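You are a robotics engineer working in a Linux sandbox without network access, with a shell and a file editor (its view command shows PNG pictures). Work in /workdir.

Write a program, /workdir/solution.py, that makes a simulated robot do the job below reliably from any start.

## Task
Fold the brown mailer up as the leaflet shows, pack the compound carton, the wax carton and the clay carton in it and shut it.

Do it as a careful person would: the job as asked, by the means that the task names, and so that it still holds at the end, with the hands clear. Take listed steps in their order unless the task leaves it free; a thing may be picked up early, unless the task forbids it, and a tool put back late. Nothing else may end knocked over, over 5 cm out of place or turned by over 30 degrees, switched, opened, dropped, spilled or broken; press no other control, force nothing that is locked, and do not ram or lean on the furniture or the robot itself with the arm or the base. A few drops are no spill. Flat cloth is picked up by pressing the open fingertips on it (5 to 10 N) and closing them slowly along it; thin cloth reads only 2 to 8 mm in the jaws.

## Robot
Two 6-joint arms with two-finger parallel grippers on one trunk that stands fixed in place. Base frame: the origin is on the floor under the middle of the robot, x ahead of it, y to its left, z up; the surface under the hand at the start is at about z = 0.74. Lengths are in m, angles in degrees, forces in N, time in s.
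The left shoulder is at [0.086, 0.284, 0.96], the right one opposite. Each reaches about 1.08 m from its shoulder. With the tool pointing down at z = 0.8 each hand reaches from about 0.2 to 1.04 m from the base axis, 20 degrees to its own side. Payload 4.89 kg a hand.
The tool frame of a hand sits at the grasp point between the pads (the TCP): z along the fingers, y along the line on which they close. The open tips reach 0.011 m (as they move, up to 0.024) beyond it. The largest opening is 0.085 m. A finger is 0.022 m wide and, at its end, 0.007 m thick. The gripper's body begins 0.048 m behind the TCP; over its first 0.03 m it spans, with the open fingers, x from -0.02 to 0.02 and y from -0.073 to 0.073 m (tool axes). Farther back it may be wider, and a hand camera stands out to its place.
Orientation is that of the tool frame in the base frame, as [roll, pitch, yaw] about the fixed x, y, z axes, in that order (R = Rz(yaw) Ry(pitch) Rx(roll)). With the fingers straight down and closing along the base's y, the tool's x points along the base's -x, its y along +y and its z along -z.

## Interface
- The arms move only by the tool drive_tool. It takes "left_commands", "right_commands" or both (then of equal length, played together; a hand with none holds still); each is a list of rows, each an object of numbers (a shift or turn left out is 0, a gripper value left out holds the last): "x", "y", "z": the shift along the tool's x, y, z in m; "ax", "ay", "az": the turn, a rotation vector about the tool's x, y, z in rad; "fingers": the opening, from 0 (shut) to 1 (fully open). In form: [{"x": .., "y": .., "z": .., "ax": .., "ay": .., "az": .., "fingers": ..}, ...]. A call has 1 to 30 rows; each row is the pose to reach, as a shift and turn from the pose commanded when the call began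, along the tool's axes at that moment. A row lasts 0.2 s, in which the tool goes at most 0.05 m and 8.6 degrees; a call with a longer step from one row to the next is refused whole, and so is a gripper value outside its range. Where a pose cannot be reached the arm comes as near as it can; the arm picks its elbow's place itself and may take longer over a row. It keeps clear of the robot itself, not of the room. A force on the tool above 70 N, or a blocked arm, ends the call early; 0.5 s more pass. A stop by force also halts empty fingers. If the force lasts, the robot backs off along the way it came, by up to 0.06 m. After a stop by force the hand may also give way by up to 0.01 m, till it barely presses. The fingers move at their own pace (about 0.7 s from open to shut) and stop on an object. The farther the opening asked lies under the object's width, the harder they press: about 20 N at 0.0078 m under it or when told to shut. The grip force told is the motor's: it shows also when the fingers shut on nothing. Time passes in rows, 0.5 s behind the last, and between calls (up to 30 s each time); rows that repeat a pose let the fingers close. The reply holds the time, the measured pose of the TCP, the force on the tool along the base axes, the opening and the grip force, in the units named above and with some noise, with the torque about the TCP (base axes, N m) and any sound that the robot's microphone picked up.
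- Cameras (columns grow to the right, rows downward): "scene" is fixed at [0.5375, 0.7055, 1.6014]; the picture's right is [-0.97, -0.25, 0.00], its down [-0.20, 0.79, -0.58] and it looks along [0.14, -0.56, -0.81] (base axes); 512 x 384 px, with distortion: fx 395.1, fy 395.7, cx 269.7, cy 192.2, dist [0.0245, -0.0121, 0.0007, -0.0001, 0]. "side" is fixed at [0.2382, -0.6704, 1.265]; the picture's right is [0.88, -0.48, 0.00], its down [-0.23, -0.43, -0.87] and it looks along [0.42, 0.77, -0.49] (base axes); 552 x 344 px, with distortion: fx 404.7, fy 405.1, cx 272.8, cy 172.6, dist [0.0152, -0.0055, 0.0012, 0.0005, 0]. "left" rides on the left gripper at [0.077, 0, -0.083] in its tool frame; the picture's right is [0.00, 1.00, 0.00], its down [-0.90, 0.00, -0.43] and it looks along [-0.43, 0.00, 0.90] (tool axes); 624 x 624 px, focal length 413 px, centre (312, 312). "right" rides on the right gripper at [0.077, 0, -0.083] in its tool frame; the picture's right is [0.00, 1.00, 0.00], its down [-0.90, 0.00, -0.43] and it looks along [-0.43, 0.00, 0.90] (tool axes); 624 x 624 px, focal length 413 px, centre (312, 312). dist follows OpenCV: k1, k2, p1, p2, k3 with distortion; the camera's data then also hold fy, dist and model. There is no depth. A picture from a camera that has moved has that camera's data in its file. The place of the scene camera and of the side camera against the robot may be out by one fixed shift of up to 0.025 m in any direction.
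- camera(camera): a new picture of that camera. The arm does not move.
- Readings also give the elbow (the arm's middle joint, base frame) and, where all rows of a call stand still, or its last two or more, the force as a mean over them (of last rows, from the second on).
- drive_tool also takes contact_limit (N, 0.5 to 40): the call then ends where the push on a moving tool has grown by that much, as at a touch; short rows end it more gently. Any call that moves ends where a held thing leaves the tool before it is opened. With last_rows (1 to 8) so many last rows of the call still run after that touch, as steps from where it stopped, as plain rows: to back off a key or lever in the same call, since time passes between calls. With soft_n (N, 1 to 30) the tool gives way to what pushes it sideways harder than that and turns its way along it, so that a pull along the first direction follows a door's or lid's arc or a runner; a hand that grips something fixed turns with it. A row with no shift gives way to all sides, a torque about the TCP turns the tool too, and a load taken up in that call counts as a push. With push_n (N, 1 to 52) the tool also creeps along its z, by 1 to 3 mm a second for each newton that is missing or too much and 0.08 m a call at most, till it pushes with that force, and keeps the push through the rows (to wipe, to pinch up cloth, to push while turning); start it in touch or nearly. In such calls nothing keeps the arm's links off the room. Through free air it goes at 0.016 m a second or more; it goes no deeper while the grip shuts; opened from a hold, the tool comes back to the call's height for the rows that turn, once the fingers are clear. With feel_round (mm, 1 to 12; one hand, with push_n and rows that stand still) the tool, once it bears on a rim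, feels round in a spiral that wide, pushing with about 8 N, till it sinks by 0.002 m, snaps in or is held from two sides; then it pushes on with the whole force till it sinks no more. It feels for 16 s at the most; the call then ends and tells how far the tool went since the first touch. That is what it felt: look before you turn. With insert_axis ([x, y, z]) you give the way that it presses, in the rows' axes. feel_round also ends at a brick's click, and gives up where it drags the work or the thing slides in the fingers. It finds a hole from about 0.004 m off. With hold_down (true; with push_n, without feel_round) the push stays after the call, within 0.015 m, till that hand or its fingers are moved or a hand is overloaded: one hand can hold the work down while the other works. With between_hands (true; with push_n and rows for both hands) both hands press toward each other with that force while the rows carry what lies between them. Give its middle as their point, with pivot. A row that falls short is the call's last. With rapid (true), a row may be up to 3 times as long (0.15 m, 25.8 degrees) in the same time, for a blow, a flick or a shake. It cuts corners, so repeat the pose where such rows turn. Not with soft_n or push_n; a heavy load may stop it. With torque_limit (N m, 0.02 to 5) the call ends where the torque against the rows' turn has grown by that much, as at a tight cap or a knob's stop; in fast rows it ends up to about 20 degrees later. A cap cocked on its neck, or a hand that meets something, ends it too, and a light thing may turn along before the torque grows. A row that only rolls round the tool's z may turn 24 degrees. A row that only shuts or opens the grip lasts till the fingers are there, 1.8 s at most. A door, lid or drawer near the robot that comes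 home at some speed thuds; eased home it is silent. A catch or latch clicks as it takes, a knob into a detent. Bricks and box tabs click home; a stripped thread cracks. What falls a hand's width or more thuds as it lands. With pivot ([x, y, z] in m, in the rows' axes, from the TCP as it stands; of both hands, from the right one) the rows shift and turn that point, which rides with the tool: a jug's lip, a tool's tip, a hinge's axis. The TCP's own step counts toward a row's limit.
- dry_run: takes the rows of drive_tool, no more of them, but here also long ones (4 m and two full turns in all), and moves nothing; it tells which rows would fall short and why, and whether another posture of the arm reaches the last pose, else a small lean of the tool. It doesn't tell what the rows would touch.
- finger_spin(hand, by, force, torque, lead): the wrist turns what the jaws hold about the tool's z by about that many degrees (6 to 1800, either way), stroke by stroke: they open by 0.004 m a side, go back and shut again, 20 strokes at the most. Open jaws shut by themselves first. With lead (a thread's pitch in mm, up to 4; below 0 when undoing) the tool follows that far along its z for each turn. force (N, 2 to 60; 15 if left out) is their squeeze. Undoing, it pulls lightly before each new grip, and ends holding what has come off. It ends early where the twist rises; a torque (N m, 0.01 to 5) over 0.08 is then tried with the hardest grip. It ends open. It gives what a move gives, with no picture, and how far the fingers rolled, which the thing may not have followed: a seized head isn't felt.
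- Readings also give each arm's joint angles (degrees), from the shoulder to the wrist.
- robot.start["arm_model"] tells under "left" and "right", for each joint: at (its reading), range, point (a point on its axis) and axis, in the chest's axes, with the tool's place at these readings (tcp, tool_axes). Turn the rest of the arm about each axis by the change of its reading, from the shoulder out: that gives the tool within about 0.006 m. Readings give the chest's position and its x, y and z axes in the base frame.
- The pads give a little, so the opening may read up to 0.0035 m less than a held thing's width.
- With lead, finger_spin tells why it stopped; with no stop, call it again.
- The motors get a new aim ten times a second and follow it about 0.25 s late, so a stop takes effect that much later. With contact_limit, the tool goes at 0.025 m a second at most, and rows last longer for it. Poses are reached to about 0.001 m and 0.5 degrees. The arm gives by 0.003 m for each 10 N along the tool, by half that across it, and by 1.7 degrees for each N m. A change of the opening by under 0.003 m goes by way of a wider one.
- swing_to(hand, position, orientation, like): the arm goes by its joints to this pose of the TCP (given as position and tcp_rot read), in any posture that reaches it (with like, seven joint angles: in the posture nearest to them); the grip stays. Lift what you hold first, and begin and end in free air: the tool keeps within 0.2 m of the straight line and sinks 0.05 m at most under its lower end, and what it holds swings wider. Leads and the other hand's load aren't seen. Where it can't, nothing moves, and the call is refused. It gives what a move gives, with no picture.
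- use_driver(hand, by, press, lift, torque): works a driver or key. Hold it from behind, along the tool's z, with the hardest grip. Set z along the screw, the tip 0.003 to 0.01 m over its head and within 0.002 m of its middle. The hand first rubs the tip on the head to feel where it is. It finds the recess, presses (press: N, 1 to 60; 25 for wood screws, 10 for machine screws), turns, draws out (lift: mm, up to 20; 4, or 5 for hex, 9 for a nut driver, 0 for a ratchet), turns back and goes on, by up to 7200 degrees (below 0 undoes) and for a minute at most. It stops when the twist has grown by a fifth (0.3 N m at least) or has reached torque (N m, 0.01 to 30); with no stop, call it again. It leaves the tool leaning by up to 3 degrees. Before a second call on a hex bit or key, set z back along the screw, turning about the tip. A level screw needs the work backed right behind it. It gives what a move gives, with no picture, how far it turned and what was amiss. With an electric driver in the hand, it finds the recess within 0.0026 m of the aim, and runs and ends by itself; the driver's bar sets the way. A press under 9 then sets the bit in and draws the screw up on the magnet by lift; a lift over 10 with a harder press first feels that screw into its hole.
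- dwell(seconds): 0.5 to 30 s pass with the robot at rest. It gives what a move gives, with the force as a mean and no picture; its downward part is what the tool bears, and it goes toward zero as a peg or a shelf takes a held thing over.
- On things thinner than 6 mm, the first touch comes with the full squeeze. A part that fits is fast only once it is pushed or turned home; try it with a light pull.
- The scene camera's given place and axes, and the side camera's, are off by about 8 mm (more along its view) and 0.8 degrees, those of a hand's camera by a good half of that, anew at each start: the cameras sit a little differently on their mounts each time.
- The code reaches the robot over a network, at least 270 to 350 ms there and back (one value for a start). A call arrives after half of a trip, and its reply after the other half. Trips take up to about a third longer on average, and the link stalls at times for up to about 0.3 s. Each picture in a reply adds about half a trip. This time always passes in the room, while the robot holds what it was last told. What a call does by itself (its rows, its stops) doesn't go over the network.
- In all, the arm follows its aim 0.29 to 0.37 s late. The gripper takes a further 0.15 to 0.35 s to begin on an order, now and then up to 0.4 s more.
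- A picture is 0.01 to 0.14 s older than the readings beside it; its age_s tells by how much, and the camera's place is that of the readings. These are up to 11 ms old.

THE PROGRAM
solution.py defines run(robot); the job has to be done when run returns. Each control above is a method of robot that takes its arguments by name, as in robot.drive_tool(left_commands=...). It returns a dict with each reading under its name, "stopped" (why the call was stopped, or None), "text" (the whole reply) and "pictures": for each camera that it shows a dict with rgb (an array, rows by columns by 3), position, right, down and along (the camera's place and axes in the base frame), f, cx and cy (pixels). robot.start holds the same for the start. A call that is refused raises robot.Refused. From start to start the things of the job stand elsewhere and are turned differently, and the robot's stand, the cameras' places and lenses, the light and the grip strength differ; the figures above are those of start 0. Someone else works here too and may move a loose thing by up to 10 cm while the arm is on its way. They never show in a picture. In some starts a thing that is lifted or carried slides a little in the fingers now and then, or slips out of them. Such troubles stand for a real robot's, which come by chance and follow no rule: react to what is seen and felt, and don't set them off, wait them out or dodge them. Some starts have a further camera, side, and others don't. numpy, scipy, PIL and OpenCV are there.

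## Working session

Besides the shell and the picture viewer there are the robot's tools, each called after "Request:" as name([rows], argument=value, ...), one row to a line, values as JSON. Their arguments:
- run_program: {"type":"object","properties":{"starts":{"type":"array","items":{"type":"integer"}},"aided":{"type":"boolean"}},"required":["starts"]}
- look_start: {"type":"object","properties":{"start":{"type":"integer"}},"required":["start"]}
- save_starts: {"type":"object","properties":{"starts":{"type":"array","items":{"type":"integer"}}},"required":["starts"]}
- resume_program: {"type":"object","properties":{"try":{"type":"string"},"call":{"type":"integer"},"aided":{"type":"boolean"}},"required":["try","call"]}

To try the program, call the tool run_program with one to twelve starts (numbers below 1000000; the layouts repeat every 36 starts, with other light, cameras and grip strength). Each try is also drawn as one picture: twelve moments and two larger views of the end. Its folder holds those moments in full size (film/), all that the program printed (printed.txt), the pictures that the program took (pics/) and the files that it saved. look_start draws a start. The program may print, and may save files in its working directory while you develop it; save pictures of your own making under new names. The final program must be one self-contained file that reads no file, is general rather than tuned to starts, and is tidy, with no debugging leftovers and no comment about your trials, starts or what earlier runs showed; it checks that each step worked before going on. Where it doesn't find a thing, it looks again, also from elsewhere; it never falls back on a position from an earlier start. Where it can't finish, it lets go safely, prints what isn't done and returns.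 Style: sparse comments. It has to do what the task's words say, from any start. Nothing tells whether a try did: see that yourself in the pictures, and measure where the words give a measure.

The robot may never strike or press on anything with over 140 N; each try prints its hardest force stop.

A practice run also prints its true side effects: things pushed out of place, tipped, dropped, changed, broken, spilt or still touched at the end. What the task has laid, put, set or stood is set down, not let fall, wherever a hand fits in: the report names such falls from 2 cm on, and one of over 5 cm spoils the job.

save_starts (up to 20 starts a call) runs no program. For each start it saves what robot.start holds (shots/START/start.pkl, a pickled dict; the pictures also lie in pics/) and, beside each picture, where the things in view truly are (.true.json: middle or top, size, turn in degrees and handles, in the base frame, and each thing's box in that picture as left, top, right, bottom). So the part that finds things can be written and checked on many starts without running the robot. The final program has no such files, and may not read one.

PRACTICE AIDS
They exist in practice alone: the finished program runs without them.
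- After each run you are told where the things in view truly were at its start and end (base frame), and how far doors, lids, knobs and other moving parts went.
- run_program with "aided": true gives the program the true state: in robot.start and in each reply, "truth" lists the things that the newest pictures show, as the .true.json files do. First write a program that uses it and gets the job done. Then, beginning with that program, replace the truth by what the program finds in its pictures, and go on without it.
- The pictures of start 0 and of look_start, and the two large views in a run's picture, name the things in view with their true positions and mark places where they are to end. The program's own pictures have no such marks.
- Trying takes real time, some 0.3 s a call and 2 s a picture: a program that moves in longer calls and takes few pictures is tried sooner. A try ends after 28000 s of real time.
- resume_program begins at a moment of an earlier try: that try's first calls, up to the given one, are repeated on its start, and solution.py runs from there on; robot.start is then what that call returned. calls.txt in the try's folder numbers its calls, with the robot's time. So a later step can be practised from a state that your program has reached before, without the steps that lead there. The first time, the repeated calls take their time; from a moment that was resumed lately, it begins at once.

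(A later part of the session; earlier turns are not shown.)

```bash
cd /workdir; ls dev runs; cat dev/core.py
```

```text
dev:
aid.py
b.sh
core.py
e1.py
e2.py
e3.py
e4.py
e5.py
e6.py
e7.py
e8.py
e9.py
e9b.py
ears.state
fold.py
geo.py
lib0.py
m.png
maps.py
mont.py
packed.state
s.sh
see.py
side.state
sim.py
t.py
walls.state

runs:
003_start0
004_start6
005_start6
006_start24
006_start31
006_start32
006_start6
007_start6
008_start6
009_start6
010_start42
010_start6
011_start42
011_start6
012_start6
013_start6
014_start6
015_start6
016_start6
017_start6
018_start6
"""Fold the mailer, pack the three cartons and shut it.

Places are in mm. A waypoint is (x, y, z, spin, lean x, lean y, opening): the point between the finger tips,
the hand's turn about the vertical, the way its body leans from there in degrees, and the jaws' opening.
The mailer's frame has its origin under the middle of the base, x to the right and y toward the lid.
"""
import re

import cv2
import numpy as np
from scipy.optimize import least_squares
from scipy.spatial.transform import Rotation as Rot

HAND = {1: 'right', -1: 'left'}
ARM_BASE = {1: np.array([60., -420.]), -1: np.array([60., 420.])}
DOWN = np.diag([-1., 1., -1.])


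class Failed(Exception):
    pass


def cos(deg):
    return np.cos(np.radians(deg))


def sin(deg):
    return np.sin(np.radians(deg))


def wrap(deg, period=360):
    return (deg + period / 2) % period - period / 2


def turn2(deg):
    return np.array([[cos(deg), -sin(deg)], [sin(deg), cos(deg)]])


def attitude(w):
    return Rot.from_rotvec([-w[5], w[4], 0], degrees=True).as_matrix() @ Rot.from_euler('z', w[3], degrees=True).as_matrix() @ DOWN


def tip_ahead(opening):
    return np.sqrt(57.5 ** 2 - (opening / 2 - 5.6) ** 2) - 34


def tcp_of(w):
    R = attitude(w)
    return w[:3] - tip_ahead(w[6]) * R[:, 2], R


def waypoint_of(p, R, opening):
    up = -R[:, 2]
    lean = up[:2] / max(np.hypot(*up[:2]), 1e-9) * np.degrees(np.arccos(min(up[2], 1)))
    twist = Rot.from_rotvec([-lean[1], lean[0], 0], degrees=True).as_matrix().T @ R @ DOWN
    return np.r_[p + tip_ahead(opening) * R[:, 2], np.degrees(np.arctan2(twist[1, 0], twist[0, 0])), lean, opening]


class Frame:
    """A place and heading on the table. With side -1, waypoints are mirrored to the left half."""

    def __init__(self, xy, yaw, z):
        self.origin, self.yaw = np.r_[xy[:2], z].astype(float), float(yaw)

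    def vector(self, v, side=1):
        return np.r_[turn2(self.yaw) @ [side * v[0], v[1]], v[2]]

    def point(self, p, side=1):
        return self.origin + self.vector(p, side)

    def local(self, p, side=1):
        return self.unturn(np.asarray(p[:3]) - self.origin, side)

    def unturn(self, v, side=1):
        return np.r_[turn2(-self.yaw) @ v[:2] * [side, 1], v[2]]

    def __call__(self, side, x, y, z, spin=0, lx=0, ly=0, opening=0):
        return np.r_[self.point((x, y, z), side), side * spin + self.yaw + 90, self.vector((lx, ly, 0), side)[:2], opening]


class Arms:
    def __init__(self, robot):
        self.robot, self.last, self.clicks = robot, robot.start, 0
        self.aim = {s: self.measured(s, min(self.gap(s), 85)) for s in HAND}
        self.asked = {s: self.aim[s][6] for s in HAND}

    def read(self, s, key):
        return self.last[f'{HAND[s]}_{key}']

    def gap(self, s):
        return 1000 * self.read(s, 'finger_gap')

    def force(self, s):
        return np.array(self.last.get(HAND[s] + '_mean force', self.read(s, 'wrist_force')))

    def measured(self, s, opening=None):
        R = Rot.from_euler('xyz', self.read(s, 'tcp_rot'), degrees=True).as_matrix()
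        return waypoint_of(1000 * np.array(self.read(s, 'position')), R, self.aim[s][6] if opening is None else opening)

    def tip(self, s):
        return self.measured(s)[:3]

    def moved(self, s, by, lean=0):
        w = self.aim[s].copy()
        w[:3] += by
        w[4:6] += lean
        return w

    def steps(self, s, points, step):
        out, a = [], self.aim[s]
        for b in points:
            n = max(1, int(np.ceil(np.linalg.norm(b[:3] - a[:3]) / step - 1e-6)))
            while True:
                part = [a + (b - a) * k / n for k in range(n + 1)]
                poses = [tcp_of(w) for w in part]
                if all(np.linalg.norm(p - q) < 48 and np.trace(P.T @ Q) > 1 + 2 * cos(8.3) for (p, P), (q, Q) in zip(poses, poses[1:])):
                    break
                n += 1
            out += part[1:]
            a = b
        return out

    def move(self, paths, step=45, wait=0, grip=None, along=None, carrying=False, **options):
        """Play each hand's waypoints; `grip` overrides the opening asked. False if the call was stopped."""
        paths = {s: self.steps(s, points, step) for s, points in paths.items()}
        n = max(map(len, paths.values())) + wait
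        paths = {s: v + v[-1:] * (n - len(v)) for s, v in paths.items()}
        k = 0
        while k < n:
            for s, v in paths.items():
                p0, R0 = tcp_of(self.aim[s])
                rows = []
                for w in v[k:k + 30]:
                    p, R = tcp_of(w)
                    values = np.r_[R0.T @ (p - p0) / 1000, Rot.from_matrix(R0.T @ R).as_rotvec()]
                    rows.append(dict(zip(('x', 'y', 'z', 'ax', 'ay', 'az'), values.round(7).tolist())))
                    opening, final = (w[6], v[-1][6]) if grip is None else (grip, grip)
                    change, left = abs(opening - self.asked[s]), abs(opening - final)
                    if min(change, left) >= 3.2 or left < .01 and change > .7:
                        self.asked[s] = opening
                        rows[-1]['fingers'] = float(np.clip(opening / 85, 0, 1))
                options[HAND[s] + '_commands'] = rows
                if along is not None:
                    options['insert_axis'] = (R0.T @ along).tolist()
                self.aim[s] = v[k:k + 30][-1]
            self.last = self.robot.drive_tool(**options)
            stopped = self.last['stopped']
            self.clicks += str(self.last.get('heard')).count('click')
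            if not stopped and 'push_n' not in options and any(np.linalg.norm(self.tip(s) - self.aim[s][:3]) > 25 for s in paths):
                self.aim = {s: self.measured(s) for s in HAND}
                raise Failed('an arm fell short')
            for s in HAND if stopped else paths:
                at_rest = wait and k + 30 >= n and np.linalg.norm(self.force(s)) < 1.2
                if stopped or at_rest or 'push_n' in options:
                    self.aim[s] = self.measured(s)
            if not stopped:
                k += 30
                continue
            self.asked.update({s: -9 for s in paths if any('fingers' in row for row in options[HAND[s] + '_commands'])})
            if carrying or 'left the tool' not in stopped:
                return False
            row = re.search(r'row (\d+)', stopped)
            k += max(1, int(row[1]) - 1 if row else 1)
        return True

    def go(self, s, *points, **options):
        return self.move({s: points}, **options)

    def picture(self, camera):
        return self.robot.camera(camera=camera)['pictures'][camera]
```

```bash
cd /workdir/dev; cat fold.py
```

```text
HINGE = np.array([69, 76.5])
CARTONS = {'compound': (115, 36, 18), 'wax': (75, 50, 17), 'clay': (85, 45, 16)}


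def upright(deg):
    """The (y, z) direction that leans so far toward the mailer's front."""
    return np.array([-sin(deg), cos(deg)])


def inner_finger(x, z, lean, opening):
    return x + opening / 2 * cos(lean), -10, z - opening / 2 * sin(lean), 0, lean, 0, opening


def raising(a):
    r = np.interp(a, (4, 25, 45), (138, 112, 102))
    return inner_finger(108.2 + r * cos(a) + 6 * sin(a), r * sin(a) - cos(a), np.interp(a, (40, 90), (45, 40)), np.interp(a, (45, 85), (0, 64)))


class Job:
    def __init__(self, robot):
        self.arms = Arms(robot)
        self.box = None
        self.holder = None

    def log(self, *a, **k):
        pass

    def go(self, s, *points, **options):
        return self.arms.go(s, *(self.box(s, *p) for p in points), **options)

    def both(self, paths, **options):
        return self.arms.move({s: [self.box(s, *p) for p in points] for s, points in paths.items()}, **options)

    def tip(self, s):
        return self.box.local(self.arms.tip(s), s)

    def force(self, s):
        return self.box.unturn(self.arms.force(s), s)

    def touch_down(self, s, depth, step=1.5):
        if self.arms.go(s, self.arms.moved(s, [0, 0, -depth]), step=step, contact_limit=3):
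            raise Failed('the finger found nothing to touch')

    def press(self, s, newtons, touch=True):
        """Hold the card down from just above it. The arm gives outward under load, so draw it in meanwhile."""
        arms = self.arms
        if touch:
            self.touch_down(s, 16, 2)
        start = arms.tip(s)
        inward = ARM_BASE[s] - start[:2]
        ramp = [arms.moved(s, np.r_[inward / np.linalg.norm(inward) * .12 * newtons * k, 0]) for k in (0, .2, .45, .65, .8, .9, 1)]
        arms.go(s, *ramp, wait=3, push_n=newtons, along=[0, 0, -1], hold_down=True)
        self.holder = s, start[:2], self.box.origin[:2].copy(), newtons
        self.follow()

    def follow(self):
        s, start, origin, _ = self.holder
        self.box.origin[:2] = origin + self.arms.tip(s)[:2] - start

    def ease(self, s, newtons, rise):
        arms = self.arms
        outward = arms.tip(s)[:2] - ARM_BASE[s]
        eased = np.r_[outward / np.linalg.norm(outward) * .12 * newtons, .45 * newtons]
        arms.go(s, arms.moved(s, eased / 2), arms.moved(s, eased), arms.moved(s, eased + [0, 0, rise]), wait=2)

    def release(self):
        self.follow()
        (s, _, _, newtons), self.holder = self.holder, None
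        self.ease(s, newtons, 15)

    def lift_edge(self, s, edge, normal, hinge, pose, newtons, marks, lean=0):
        """Press a finger's side on a panel's cut edge and carry the edge up round its crease by friction."""
        edge, normal, arm = np.array(edge, float), np.array(normal, float), np.subtract(edge, hinge)
        arms, radius = self.arms, np.linalg.norm(arm)
        outward = arm / radius
        self.go(s, (*edge - normal * 14, 9, *pose), wait=2)
        self.touch_down(s, 12)
        self.follow()
        z = self.tip(s)[2]
        self.go(s, (*edge - normal * 14, z + 3, *pose), (*edge + normal * 20, z + 3, *pose), (*edge + normal * 20, z - 2.5, *pose), wait=2)
        self.go(s, (*edge + normal * 15, z - 2.9, *pose), wait=6, push_n=newtons, along=-self.box.vector((*normal, 0), s))
        self.log('edge')

        def radial(a):
            return self.box.vector((*outward * cos(a), sin(a)), s)

        def facing(a):
            return radial(a) if normal @ outward else self.box.vector((*normal, 0), s)

        reached = 0
        for a, b in zip((0, *marks), marks):
            arc = [arms.moved(s, radius * (radial(t) - radial(a)), -lean * (t - a) * radial(0)[:2]) for t in np.linspace(a, b, 7)[1:]]
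            arms.go(s, *arc, wait=2, push_n=newtons, along=-facing((a + b) / 2))
            self.log(f'lift{b:.0f}')
            if np.linalg.norm(arms.tip(s) - arc[-1][:3]) > 7:
                break
            reached = b
        arms.go(s, *(arms.moved(s, radius * (radial(b - d) - radial(b)) + off * facing(b - d)) for d, off in ((b / 8, 2), (b / 4, 6), (b / 2.5, 25))), wait=1)
        return reached

    def slide(self, poses, depth=6, step=4, **kw):
        """Press lightly on the blank with both hands and take it through the given frames."""
        arms = self.arms
        mean = (self.box.yaw + poses[-1].yaw) / 2
        across = turn2(-90 - mean) @ [125, 0]

        def spot(frame, s, z):
            w = frame(1, *s * across, z)
            w[3:6] = frame.yaw - mean, 0, -12 * s
            return w
        arms.move({s: [spot(self.box, s, 60), spot(self.box, s, 10)] for s in HAND}, wait=2)
        for s in HAND:
            self.touch_down(s, 16, 2)
        z = {s: self.tip(s)[2] - depth for s in HAND}
        arms.move({s: [spot(self.box, s, z[s])] for s in HAND}, wait=2)
        self.log('pressed')
        arms.move({s: [spot(f, s, z[s]) for f in poses] for s in HAND}, step=step, wait=2, **kw)
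        self.box = poses[-1]
        self.log('slid')
        arms.move({s: [spot(self.box, s, 10), spot(self.box, s, 50)] for s in HAND}, wait=1)

    def front_wall(self):
        self.both({-1: [(-10, 45, 40, 0, 25, 5), (-10, 45, 12, 0, 25, 5)], 1: [(40, -165, 30, 0)]}, wait=2)
        self.press(-1, 45)
        self.log('hold', 1)
        self.lift_edge(1, (40, -144), (0, -1), (40, -69), (0,), 11, (20, 40, 60, 80))
        self.log('lifted', 1)

        def at(a):
            return 40, -69 - 62 * cos(a) - 11 * sin(a), 1.5 + 62 * sin(a) - 7 * cos(a), 0, np.interp(a, (60, 110), (0, 20)), -25
        self.go(1, (40, -168, 25, 0, 0, -25), (40, -158, 9, 0, 0, -25), at(16), *map(at, (30, 45, 60, 75, 90, 105, 120, 135)), step=15, wait=2)
        self.log('f135', 1)
        for a in 145, 155:
            self.go(1, at(a), step=5, wait=3)
            self.log(f'f{a}')
        self.go(1, *map(at, (130, 100)), (50, -120, 70, 0, 20, -10), step=20, wait=1)
        self.log('done', 1)
        self.go(1, (110, -120, 130, 0, 20, -10), (125, 200, 130, 70, 12), (115, 296, 30, 90))

    def hold_flap(self, s):
        self.go(s, (230, 0, 130, 90, 18, 0, 70), (225, 0, 12, 90, 18, 0, 70), wait=2)
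        self.press(s, 45)
        self.log('hold', 1)

    def back_wall(self):
        self.release()
        self.go(-1, (10, -8, 30, 0, 0, -15, 80), (10, -8, 12, 0, 0, -15, 80), wait=2)
        self.press(-1, 50)
        for _ in range(3):
            if self.lift_edge(1, (92, 292), (1, 0), (92, 69), (90, 0, -8), 8, (22, 44, 62), .4) >= 44:
                break
        else:
            raise Failed('back')
        self.log('lifted', 1)

        def at(a, r, x, lx=12, ly=15, spin=0):
            return x, 69 + r * cos(a) + 12 * sin(a), r * sin(a) - 8 * cos(a), spin, lx, ly

        def peg(a, x=None):
            return at(a, 232, x or np.interp(a, (25, 70), (84, 70)), 40, np.interp(a, (40, 100), (0, 15)), 90)
        self.go(1, peg(25, 135), peg(6, 135), peg(6), *map(peg, range(15, 101, 8)), wait=1)
        self.log('b100', 1)
        self.go(1, *map(peg, range(90, 29, -12)))
        self.log('rest')
        self.release()
        self.go(-1, (40, -8, 125, 0, 15, -15, 70))
        self.hold_flap(-1)
        self.go(1, *map(peg, range(40, 113, 9)), at(122, 200, 50, 30, 18, 60), at(124, 150, 20, 18, 18, 30))
        self.log('b115', 1)
        self.go(1, at(126, 110, -10), at(128, 64, -30), step=25, wait=2)
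        self.log('slid', 1)
        for a in 145, 156:
            self.go(1, at(a, 64, -30), step=5, wait=3)
            self.log(f'b{a}')
        self.go(1, at(128, 64, -30), at(122, 150, 20, 18, 18), at(115, 215, 60, 35, 18), at(95, 232, 70, 40, 15), at(72, 232, 80, 40, 10), at(70, 220, 190, 40, 10), (225, 150, 150, 0, 40, 10), step=35, wait=1)
        self.log('done', 1)

    def hold_base(self, s, newtons):
        self.both({s: [(60, -5, 130, 90, 15), (45, -5, 40, 90, 15), (45, -5, 12, 90, 15)]}, wait=2)
        self.press(s, newtons)
        self.log('hold', 1)

    def ears(self, s):
        def at(end, a):
            ly = np.interp(a, (0, 45, 90, 155), (22, 0, -3, -10) if end > 0 else (-24, -6, 0, 4))
            return 105 + 45 * cos(a) + 8 * sin(a), end * (73 - 45 * sin(a) + 8 * cos(a)), 30, -90, 59, ly
        for end in 1, -1:
            self.follow()
            self.go(s, (225, end * 110, 90, *at(end, -30)[3:]), (180, end * 122, 35, *at(end, -30)[3:]), *(at(end, a) for a in range(-30, 100, 15)), step=25, wait=2)
            self.log('e90', 1)
            self.go(s, *(at(end, a) for a in (105, 120, 135, 145, 158)), wait=3)
            self.log('e160', 1)
            self.go(s, *(at(end, a) for a in (135, 110, 85, 65)), (200, end * 20, 50, -90, 59, 0), wait=1)
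            self.log('ear', 1)

    def hold_ears(self, s):
        """Draw the front and back wall upright by the top edges of their ears, and hold the mailer down there."""
        self.go(s, (113, 0, 130, 90, 0, 0, 85), (113, 0, 90, 90, 0, 0, 85), wait=3)
        for opening, low in (50, 65), (62, 68):
            self.go(s, (113, 0, 88, 90, 0, 0, 85), wait=2)
            self.touch_down(s, 26, 2)
            self.log('ears')
            z = self.tip(s)[2] - 3
            self.go(s, *((113 - inward, 0, z + (low - z) * k, 90, 0, 0, 85 + (opening - 85) * k) for k, inward in ((0, 0), (.4, 0), (.55, 6), (.7, 12), (1, 12))), wait=3)
            self.log('drawn', 1)
            if opening == 50:
                self.go(s, (101, 0, 88, 90, 0, 0, opening))
        self.press(s, 25, False)
        self.log('hold', 2)

    def side_lift(self, s):
        self.go(s, (250, 0, 90, -60, 30), (250, 0, 30, -90))
        for _ in range(3):
            if self.lift_edge(s, (264.5, 0), (1, 0), (186.6, 0), (-90,), 8, (25, 50, 75)) >= 50:
                break
        else:
            raise Failed('side')
        self.log('lifted', 1)

    def side_raise(self, s):
        def at(a):
            r = np.interp(a, (4, 25, 45), (138, 112, 108))
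            return 108.2 + r * cos(a) + 6 * sin(a), -10, r * sin(a) - cos(a), 0, 45
        self.go(s, (295, -10, 50, -20, 35), (285, -10, 9, 0, 45), *map(at, range(4, 117, 7)), step=20, wait=3)
        self.log('o90', 1)
        self.go(s, *map(at, range(105, 30, -10)), (240, -10, 60, 0, 45), wait=1)
        self.log('back', 1)

    def side_wall(self, s):
        def rolling(a):
            lean, r = np.interp(a, (0, 90, 135, 180), (40, 32, 15, 0)), np.interp(a, (0, 60, 90, 180), (27, 46, 50, 46))
            off = np.interp(a, (0, 60), (8, 1.5))
            x, z = np.interp(a, (90, 120), (108.2, 101.3)) - r * sin(a) + off * cos(a), 75 + r * cos(a) + off * sin(a)
            return inner_finger(x, z, lean, 64 if a < 90 else (110.5 - x) / cos(lean))
        self.go(s, *map(raising, range(36, 91, 9)), step=20, wait=2)
        self.log('o90', 1)
        for aa in (15, 30, 45, 60, 75, 90), (100, 110, 120, 130), (140, 150, 160), (170, 180):
            self.go(s, *map(rolling, aa), step=6, wait=2)
            self.log(f'r{aa[-1]}', 1)
        other = self.holder[0]
        if self.arms.aim[other][6] < 20:
            self.arms.go(other, np.r_[self.arms.aim[other][:6], 26], wait=2)
        self.release()
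        self.go(other, (104, -10, 105, self.spin(other), 0, 0, 40), (110, -25, 160, self.spin(other), 0, -5, 20))
        return self.seat_tabs(s)

    def spin(self, s):
        return s * (self.arms.aim[s][3] - self.box.yaw - 90)

    def seat_tabs(self, s):
        """With the jaws loosely round the double wall, press its top down with the palm till both tabs click."""
        arms = self.arms
        arms.clicks = 0
        self.go(s, (105, -10, 14, 0, 0, 0, 7.5), step=4, wait=2)
        self.log('down')
        for opening in 7.5, 4, 8, 11.5, 7, 1, 8.5:
            arms.go(s, np.r_[arms.aim[s][:6], opening], wait=9, push_n=52, along=[0, 0, -1])
            self.log('pushed', 1)
            if arms.clicks < 2:
                arms.go(s, arms.moved(s, [0, 0, -4]), step=1.5, wait=3)
                self.log('more', 1)
            if arms.clicks >= 2:
                break
        arms.go(s, arms.aim[s], wait=6, push_n=25, along=[0, 0, -1], hold_down=True)
        self.box.origin += self.box.vector((self.tip(s)[0] - 105, 0, 0), s)
        self.holder = s, arms.tip(s)[:2], self.box.origin[:2].copy(), 25
        self.log('seated', 2)
        return arms.clicks >= 2

    def swap(self, s):
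        """Let the other hand go and hold the base with this one."""
        self.release()
        self.both({-s: [(60, -5, 130, 90, 15), (230, -20, 140, 0, 30)], s: [(230, -20, 140, 0, 30), (200, -10, 140, 90, 15)]})
        self.hold_base(s, 40)

    def grasp(self, s, place, size):
        arms, width = self.arms, size[1]
        at = Frame(place.origin, wrap(place.yaw, 180) - 90, place.origin[2])
        arms.go(s, at(1, 0, 0, 70, 0, 0, -6, width + 26), wait=1)
        arms.go(s, at(1, 0, 0, 28, 0, 0, -6, width + 26))
        if not arms.go(s, at(1, 0, 0, 7, 0, 0, -6, width + 26), step=5, contact_limit=6):
            return False
        arms.go(s, at(1, 0, 0, 4.5, 0, 0, -6, width), grip=0, wait=4)
        self.log('grasp')
        return abs(arms.gap(s) - width) < 5 and arms.go(s, at(1, 0, 0, 120, 0, 0, -6, width), grip=0, carrying=True)

    def put_in(self, s, size, x, aside):
        arms, width = self.arms, size[1]
        self.go(s, (x, 3, 120, 0, 0, -6, width), (x, 3, 95, 0, 0, -6, width), grip=0, carrying=True, wait=2)
        self.log('over', 1)
        self.go(s, (x, 3, 30, 0, 0, -6, width), grip=0, carrying=True, step=5, contact_limit=5)
        self.go(s, (x, 3, 4, 0, 0, -6, width), grip=0, carrying=True, step=3, contact_limit=4)
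        self.log('set', 1)
        z = self.tip(s)[2]
        self.go(s, (x, 3, z + 1, 0, 0, -6, width + 7), wait=2)
        self.go(s, (x, 3, 40, 0, 0, -6, width + 7), step=15)
        if aside:
            near, far = (v - width / 2 - 14 for v in (x - 6, aside))
            self.go(s, (near, 3, 40, 0, 0, -6), wait=2)
            self.go(s, (near, 3, 9, 0, 0, -6), (far, 3, 9, 0, 0, -6), step=6, wait=2)
            self.log('aside', 1)
            self.go(s, (far - 6, 3, 12, 0, 0, -6), (far - 6, 3, 40, 0, 0, -6))
        self.go(s, (self.tip(s)[0], -5, 125, 0, 0, -6, arms.aim[s][6]))

    def hold_wall(self, s):
        self.go(s, (140, -30, 140, 90, 12, 0, 66), (110, -20, 90, 90, 12, 0, 66), wait=2)
        self.press(s, 40)
        self.log('hold', 1)

    def hold_corner(self, s):
        self.go(s, (150, -60, 130, 0, 35), (100, -52, 94, 0, 35), wait=2)
        self.press(s, 25)
        self.log('hold', 1)

    def wing(self, s):
        """Sweep a wing round with one finger, then pinch it flat against the lid so that it stays square."""
        def at(a):
            pad = 69 - 46 * sin(a) + 1.5 * cos(a) + np.interp(a, (70, 100), (7, 0))
            opening = np.interp(a, (70, 90, 130, 160), (50, 96 - pad, 90 - pad, 71.4 - pad))
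            return 102.7 + 46 * cos(a) + 1.5 * sin(a), pad + opening / 2, 128, 90, 59, 0, opening
        self.go(s, (250, 20, 190, 45, 40, 0, 50), (225, 135, 170, 90, 59, 0, 50), *map(at, range(-40, 91, 10)), step=30, wait=1)
        self.log('w90', 1)
        self.go(s, *map(at, (100, 110, 120, 130, 140, 150, 160)), wait=5)
        self.log('w160', 1)
        self.go(s, *map(at, (150, 135, 120, 105, 90, 75)), (200, 50, 170, 90, 59, 0, 52), (230, -20, 200, 45, 30, 0, 52))
        self.log('wing', 1)

    def tuck(self, s):
        def at(turned, opening=0):
            lid = -turned * 20 / 75
            return 10, *HINGE + 134.5 * upright(lid) + 30 * upright(turned), 90, 0, -turned, opening
        self.go(s, (150, 0, 300, 90, 0, 0, 70), (10, 69, 295, 90, 0, 0, 70), at(0, 70), wait=1)
        self.go(s, at(0), wait=4)
        self.log('grip', 1)
        self.go(s, *map(at, range(5, 76, 5)), wait=2)
        self.log('bent', 1)
        self.go(s, at(65), at(55), at(50), at(48, 30), at(46, 60), wait=1)
        self.arms.go(s, self.arms.moved(s, self.box.vector((0, *50 * upright(46)))))
        self.log('tuck', 1)

    def shut(self, s):
        """One finger behind the lid closes it while the other bends the tuck in past the front wall."""
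        def behind(lid):
            return HINGE + 112 * upright(lid) + 1.5 * upright(lid - 90)

        def at(lid, lean, opening):
            return -25, *behind(lid) + opening / 2 * upright(90 - lean), 90, 0, lean, opening

        def steering(lid, tuck):
            y, z = HINGE + 134.5 * upright(lid) + 32 * upright(lid + tuck) + 1.5 * upright(lid + tuck - 90) - behind(lid)
            return at(lid, np.degrees(np.arctan2(z, -y)), np.hypot(y, z))
        above = at(-9, 0, 84)
        self.go(s, (-25, 0, 290, 90, 0, 0, 84), (-25, above[1], 280, *above[3:]), above, wait=1)
        self.log('behind', 1)
        self.go(s, *(at(a, np.interp(a, (0, 35), (0, 20)), 84) for a in range(-6, 46, 3)), wait=1)
        self.log('l45', 1)
        self.go(s, *(steering(45 + 9 * k, 45 + 67 * k) for k in np.linspace(0, 1, 9)), step=8, wait=2)
        self.log('l54', 1)
        self.go(s, *(steering(a, 112) for a in range(56, 71, 2)), wait=2)
        self.log('l70', 1)
        self.go(s, at(71, -25, 45), at(72, -5, 60), at(73, 10, 64), wait=1)
        self.log('l73', 1)
        self.release()
        self.go(-s, (160, -70, 140, 0, 25, -5))
        self.go(s, *(at(a, 10, 64) for a in range(75, 93, 2)), wait=3)
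        self.log('l91', 1)
        self.arms.go(s, self.arms.moved(s, [0, 0, 80]), wait=3)
        self.log('shut', 2)
```

```bash
cd /workdir/dev; cat aid.py e5.py e7.py e8.py e9.py s.sh b.sh
```

```text
np.set_printoptions(precision=1, suppress=True, linewidth=200)
SHORT = {'front wall': 'F', 'back wall': 'B', 'lid': 'Lid', 'tuck flap': 'Tk', 'left front ear': 'lfe', 'right front ear': 'rfe', 'left back ear': 'lbe', 'right back ear': 'rbe',
         'left outer wall': 'lO', 'right outer wall': 'rO', 'left wall top': 'lT', 'right wall top': 'rT', 'left inner wall': 'lI', 'right inner wall': 'rI', 'left lid wing': 'lW', 'right lid wing': 'rW'}
def things(r):
    t = r.get('truth') or []
    if isinstance(t, dict): t = t['things']
    return {x['name']: x for x in t}
def true_frame(r, name='brown mailer'):
    m = things(r)[name]; return Frame(np.array(m['centre']) * 1000, m['yaw'], 740)
SEEN = {}; FINE = False
def log(self, tag, snap=0, **kw):
    g, B = self.arms, self.box
    r = g.last; T = things(r)
    s = f"{r['time_s']:5.0f} {tag:8s}"
    for h in (-1, 1):
        if self.holder and self.holder[0] == h and tag != 'hold': continue
        s += f" {HAND[h][0]}({' '.join(f'{v:.1f}' if i == 2 else f'{v:.0f}' for i, v in enumerate(B.local(g.tip(h))))}) f({' '.join(f'{v:.1f}' for v in B.unturn(g.force(h)))})" + (f' g{g.gap(h):.1f}' if g.gap(h) > 2 else '') if np.linalg.norm(g.force(h)) > .9 or B.local(g.tip(h))[2] < 150 else ''
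    now = {v: round(T['brown mailer ' + k]['now'], 1 if FINE else None) for k, v in SHORT.items() if 'brown mailer ' + k in T}
    s += ' | ' + ' '.join(f'{k}{v}' for k, v in now.items() if SEEN.get(k, 0) != v); SEEN.update(now)
    m = T.get('brown mailer')
    if m: s += f" | off {B.local(np.array(m['centre']) * 1000)[:2].round()} {m['yaw'] - B.yaw:.0f}" + (f" tilt{m['tilt']}" if m['tilt'] else '')
    s += ''.join(f' {k}={v}' for k, v in r.items() if 'sound' in k or 'heard' in k)
    if r['stopped'] and 'as much as' not in r['stopped']: s += ' STOP ' + r['stopped'][:60]
    if type(g.robot).__name__ == 'Sim':
        s += '  T ' + ' '.join(f"{k.replace(' ', '')}={max(v):.0f}" for k, v in g.robot.touched.items() if not k.endswith('base')); g.robot.touched = {}
        if snap: g.robot.snap(tag, **kw)
    elif snap > 1: g.picture('scene')
    print(s)
Job.log = log

def fix(j):
    t = true_frame(j.arms.last); d = t.origin[:2] - j.box.origin[:2]
    if np.abs(d).max() > 2 or abs(t.yaw - j.box.yaw) > .6: print('      fix', j.box.unturn(np.r_[d, 0])[:2], t.yaw - j.box.yaw)
    j.box.origin[:2] += d; j.box.yaw = t.yaw
    if j.holder: j.holder[2][:] += d
def aided_lift(self, *a, f=Job.lift_edge):
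    self.follow(); fix(self); return f(self, *a)
Job.lift_edge = aided_lift

def guarded(f):
    def g(robot):
        try: f(robot)
        except Exception as e:
            import traceback; print('EXC', repr(e)[:300], [t.name for t in traceback.extract_tb(e.__traceback__)][2:])
    return g
def run(robot):
    j = Job(robot); j.box = true_frame(robot.start)
    j.slide([Frame((625, 0), -90, 740)]); fix(j)
    j.front_wall(); fix(j)
    j.back_wall(); fix(j)
    j.release(); j.go(-1, (230, 0, 130, 90, 18, 0, 70), (200, -10, 140, 90, 15)); j.hold_base(-1, 40); fix(j)
    j.ears(1)
    j.swap(1); fix(j)
    j.ears(-1)
    j.side_lift(-1)
run = guarded(run)
def rest(j):
    j.release(); j.go(-1, (60, -5, 130, 90, 15)); fix(j)
    j.hold_ears(-1); fix(j)
    if not j.side_wall(1): return
    j.go(-1, (250, -20, 170, 0, 30), (250, -10, 45, 0, 45)); j.log('free')
    j.side_wall(-1)
    j.arms.go(-1, np.r_[j.arms.aim[-1][:6], 26], wait=2); j.release(); j.go(-1, (105, -10, 110, 0, 0, 0, 26))
    j.both({s: [(230, -40, 180, 0, 15)] for s in HAND}, wait=1); j.log('end', 2)
def run(robot):
    j = Job(robot); j.box = true_frame(robot.start); j.arms.aim[1][6] = 0; j.arms.aim[-1][6] = 0; j.arms.asked = {1: 0, -1: 0}
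    if type(robot).__name__ == 'Sim':
        j.holder = 1, j.arms.tip(1)[:2], j.box.origin[:2].copy(), 40
        j.side_raise(-1)
        j.go(-1, (250, -10, 170, 0, 25))
        j.release(); j.both({1: [(60, -5, 130, 90, 15), (230, -20, 140, 0, 30)], -1: [(250, -10, 170, 0, 25), (120, -10, 180, 90, 15)]}); j.hold_base(-1, 40); fix(j)
        j.side_lift(1); j.side_raise(1)
    else: j.holder = -1, j.arms.tip(-1)[:2], j.box.origin[:2].copy(), 40
    rest(j)
run = guarded(run)
def cart(j): print({n[:4]: (*j.box.local(np.array(t['centre']) * 1000).round().tolist(), round(t['yaw'] - j.box.yaw)) for n, t in things(j.arms.last).items() if 'carton' in n})
def pack(j):
    for n, s, x, aside in ('compound', -1, 32, 64), ('wax', 1, 32, 57), ('clay', 1, -7, 0):
        if not j.grasp(s, true_frame(j.arms.robot.start, n + ' carton'), CARTONS[n]): raise Failed(n)
        j.put_in(s, CARTONS[n], x, aside)
        if n != 'wax': j.go(s, (230, -40, 180, 0, 15))
        cart(j); fix(j)
def lid(j):
    j.hold_wall(-1); j.wing(1)
    j.release(); j.go(-1, (200, -60, 160, 45, 25)); j.hold_wall(1); fix(j); j.wing(-1); j.tuck(-1)
    j.release(); j.go(1, (150, -60, 140, 60, 25)); j.hold_corner(1); fix(j); j.shut(-1); cart(j)
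def run(robot):
    j = Job(robot); j.box = true_frame(robot.start)
    pack(j); lid(j)
run = guarded(run)
def cart(j): print({n[:4]: (*j.box.local(np.array(t['centre']) * 1000).round().tolist(), round(t['yaw'] - j.box.yaw)) for n, t in things(j.arms.last).items() if 'carton' in n})
def pack(j):
    for n, s, x, aside in ('compound', -1, 32, 64), ('wax', 1, 32, 57), ('clay', 1, -7, 0):
        if not j.grasp(s, true_frame(j.arms.robot.start, n + ' carton'), CARTONS[n]): raise Failed(n)
        j.put_in(s, CARTONS[n], x, aside)
        if n != 'wax': j.go(s, (230, -40, 180, 0, 15))
        cart(j); fix(j)
def lid(j):
    j.hold_wall(-1); j.wing(1)
    j.release(); j.go(-1, (200, -60, 160, 45, 25)); j.hold_wall(1); fix(j); j.wing(-1); j.tuck(-1)
    j.release(); j.go(1, (150, -60, 140, 60, 25)); j.hold_corner(1); fix(j); j.shut(-1); cart(j)
def run(robot):
    j = Job(robot); j.box = true_frame(robot.start); j.arms.aim[1][6] = 52
    j.holder = -1, j.arms.tip(-1)[:2], j.box.origin[:2].copy(), 40
    j.hold_wall = lambda s, f=j.hold_wall: s == 1 and f(s)
    lid(j)
#!/bin/bash
export OMP_NUM_THREADS=1 OPENBLAS_NUM_THREADS=1; cd /workdir; dev/b.sh $1; POSE=${POSE:-"(0.62,0,-90)"} python3 dev/sim.py dev/t.py ${2:-6}
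#!/bin/bash
# b.sh tail [real]: build dev/t.py (or solution.py)
cd /workdir/dev; cat core.py see.py fold.py aid.py $1 > t.py; [ "$2" = real ] && cp t.py ../solution.py; true
```

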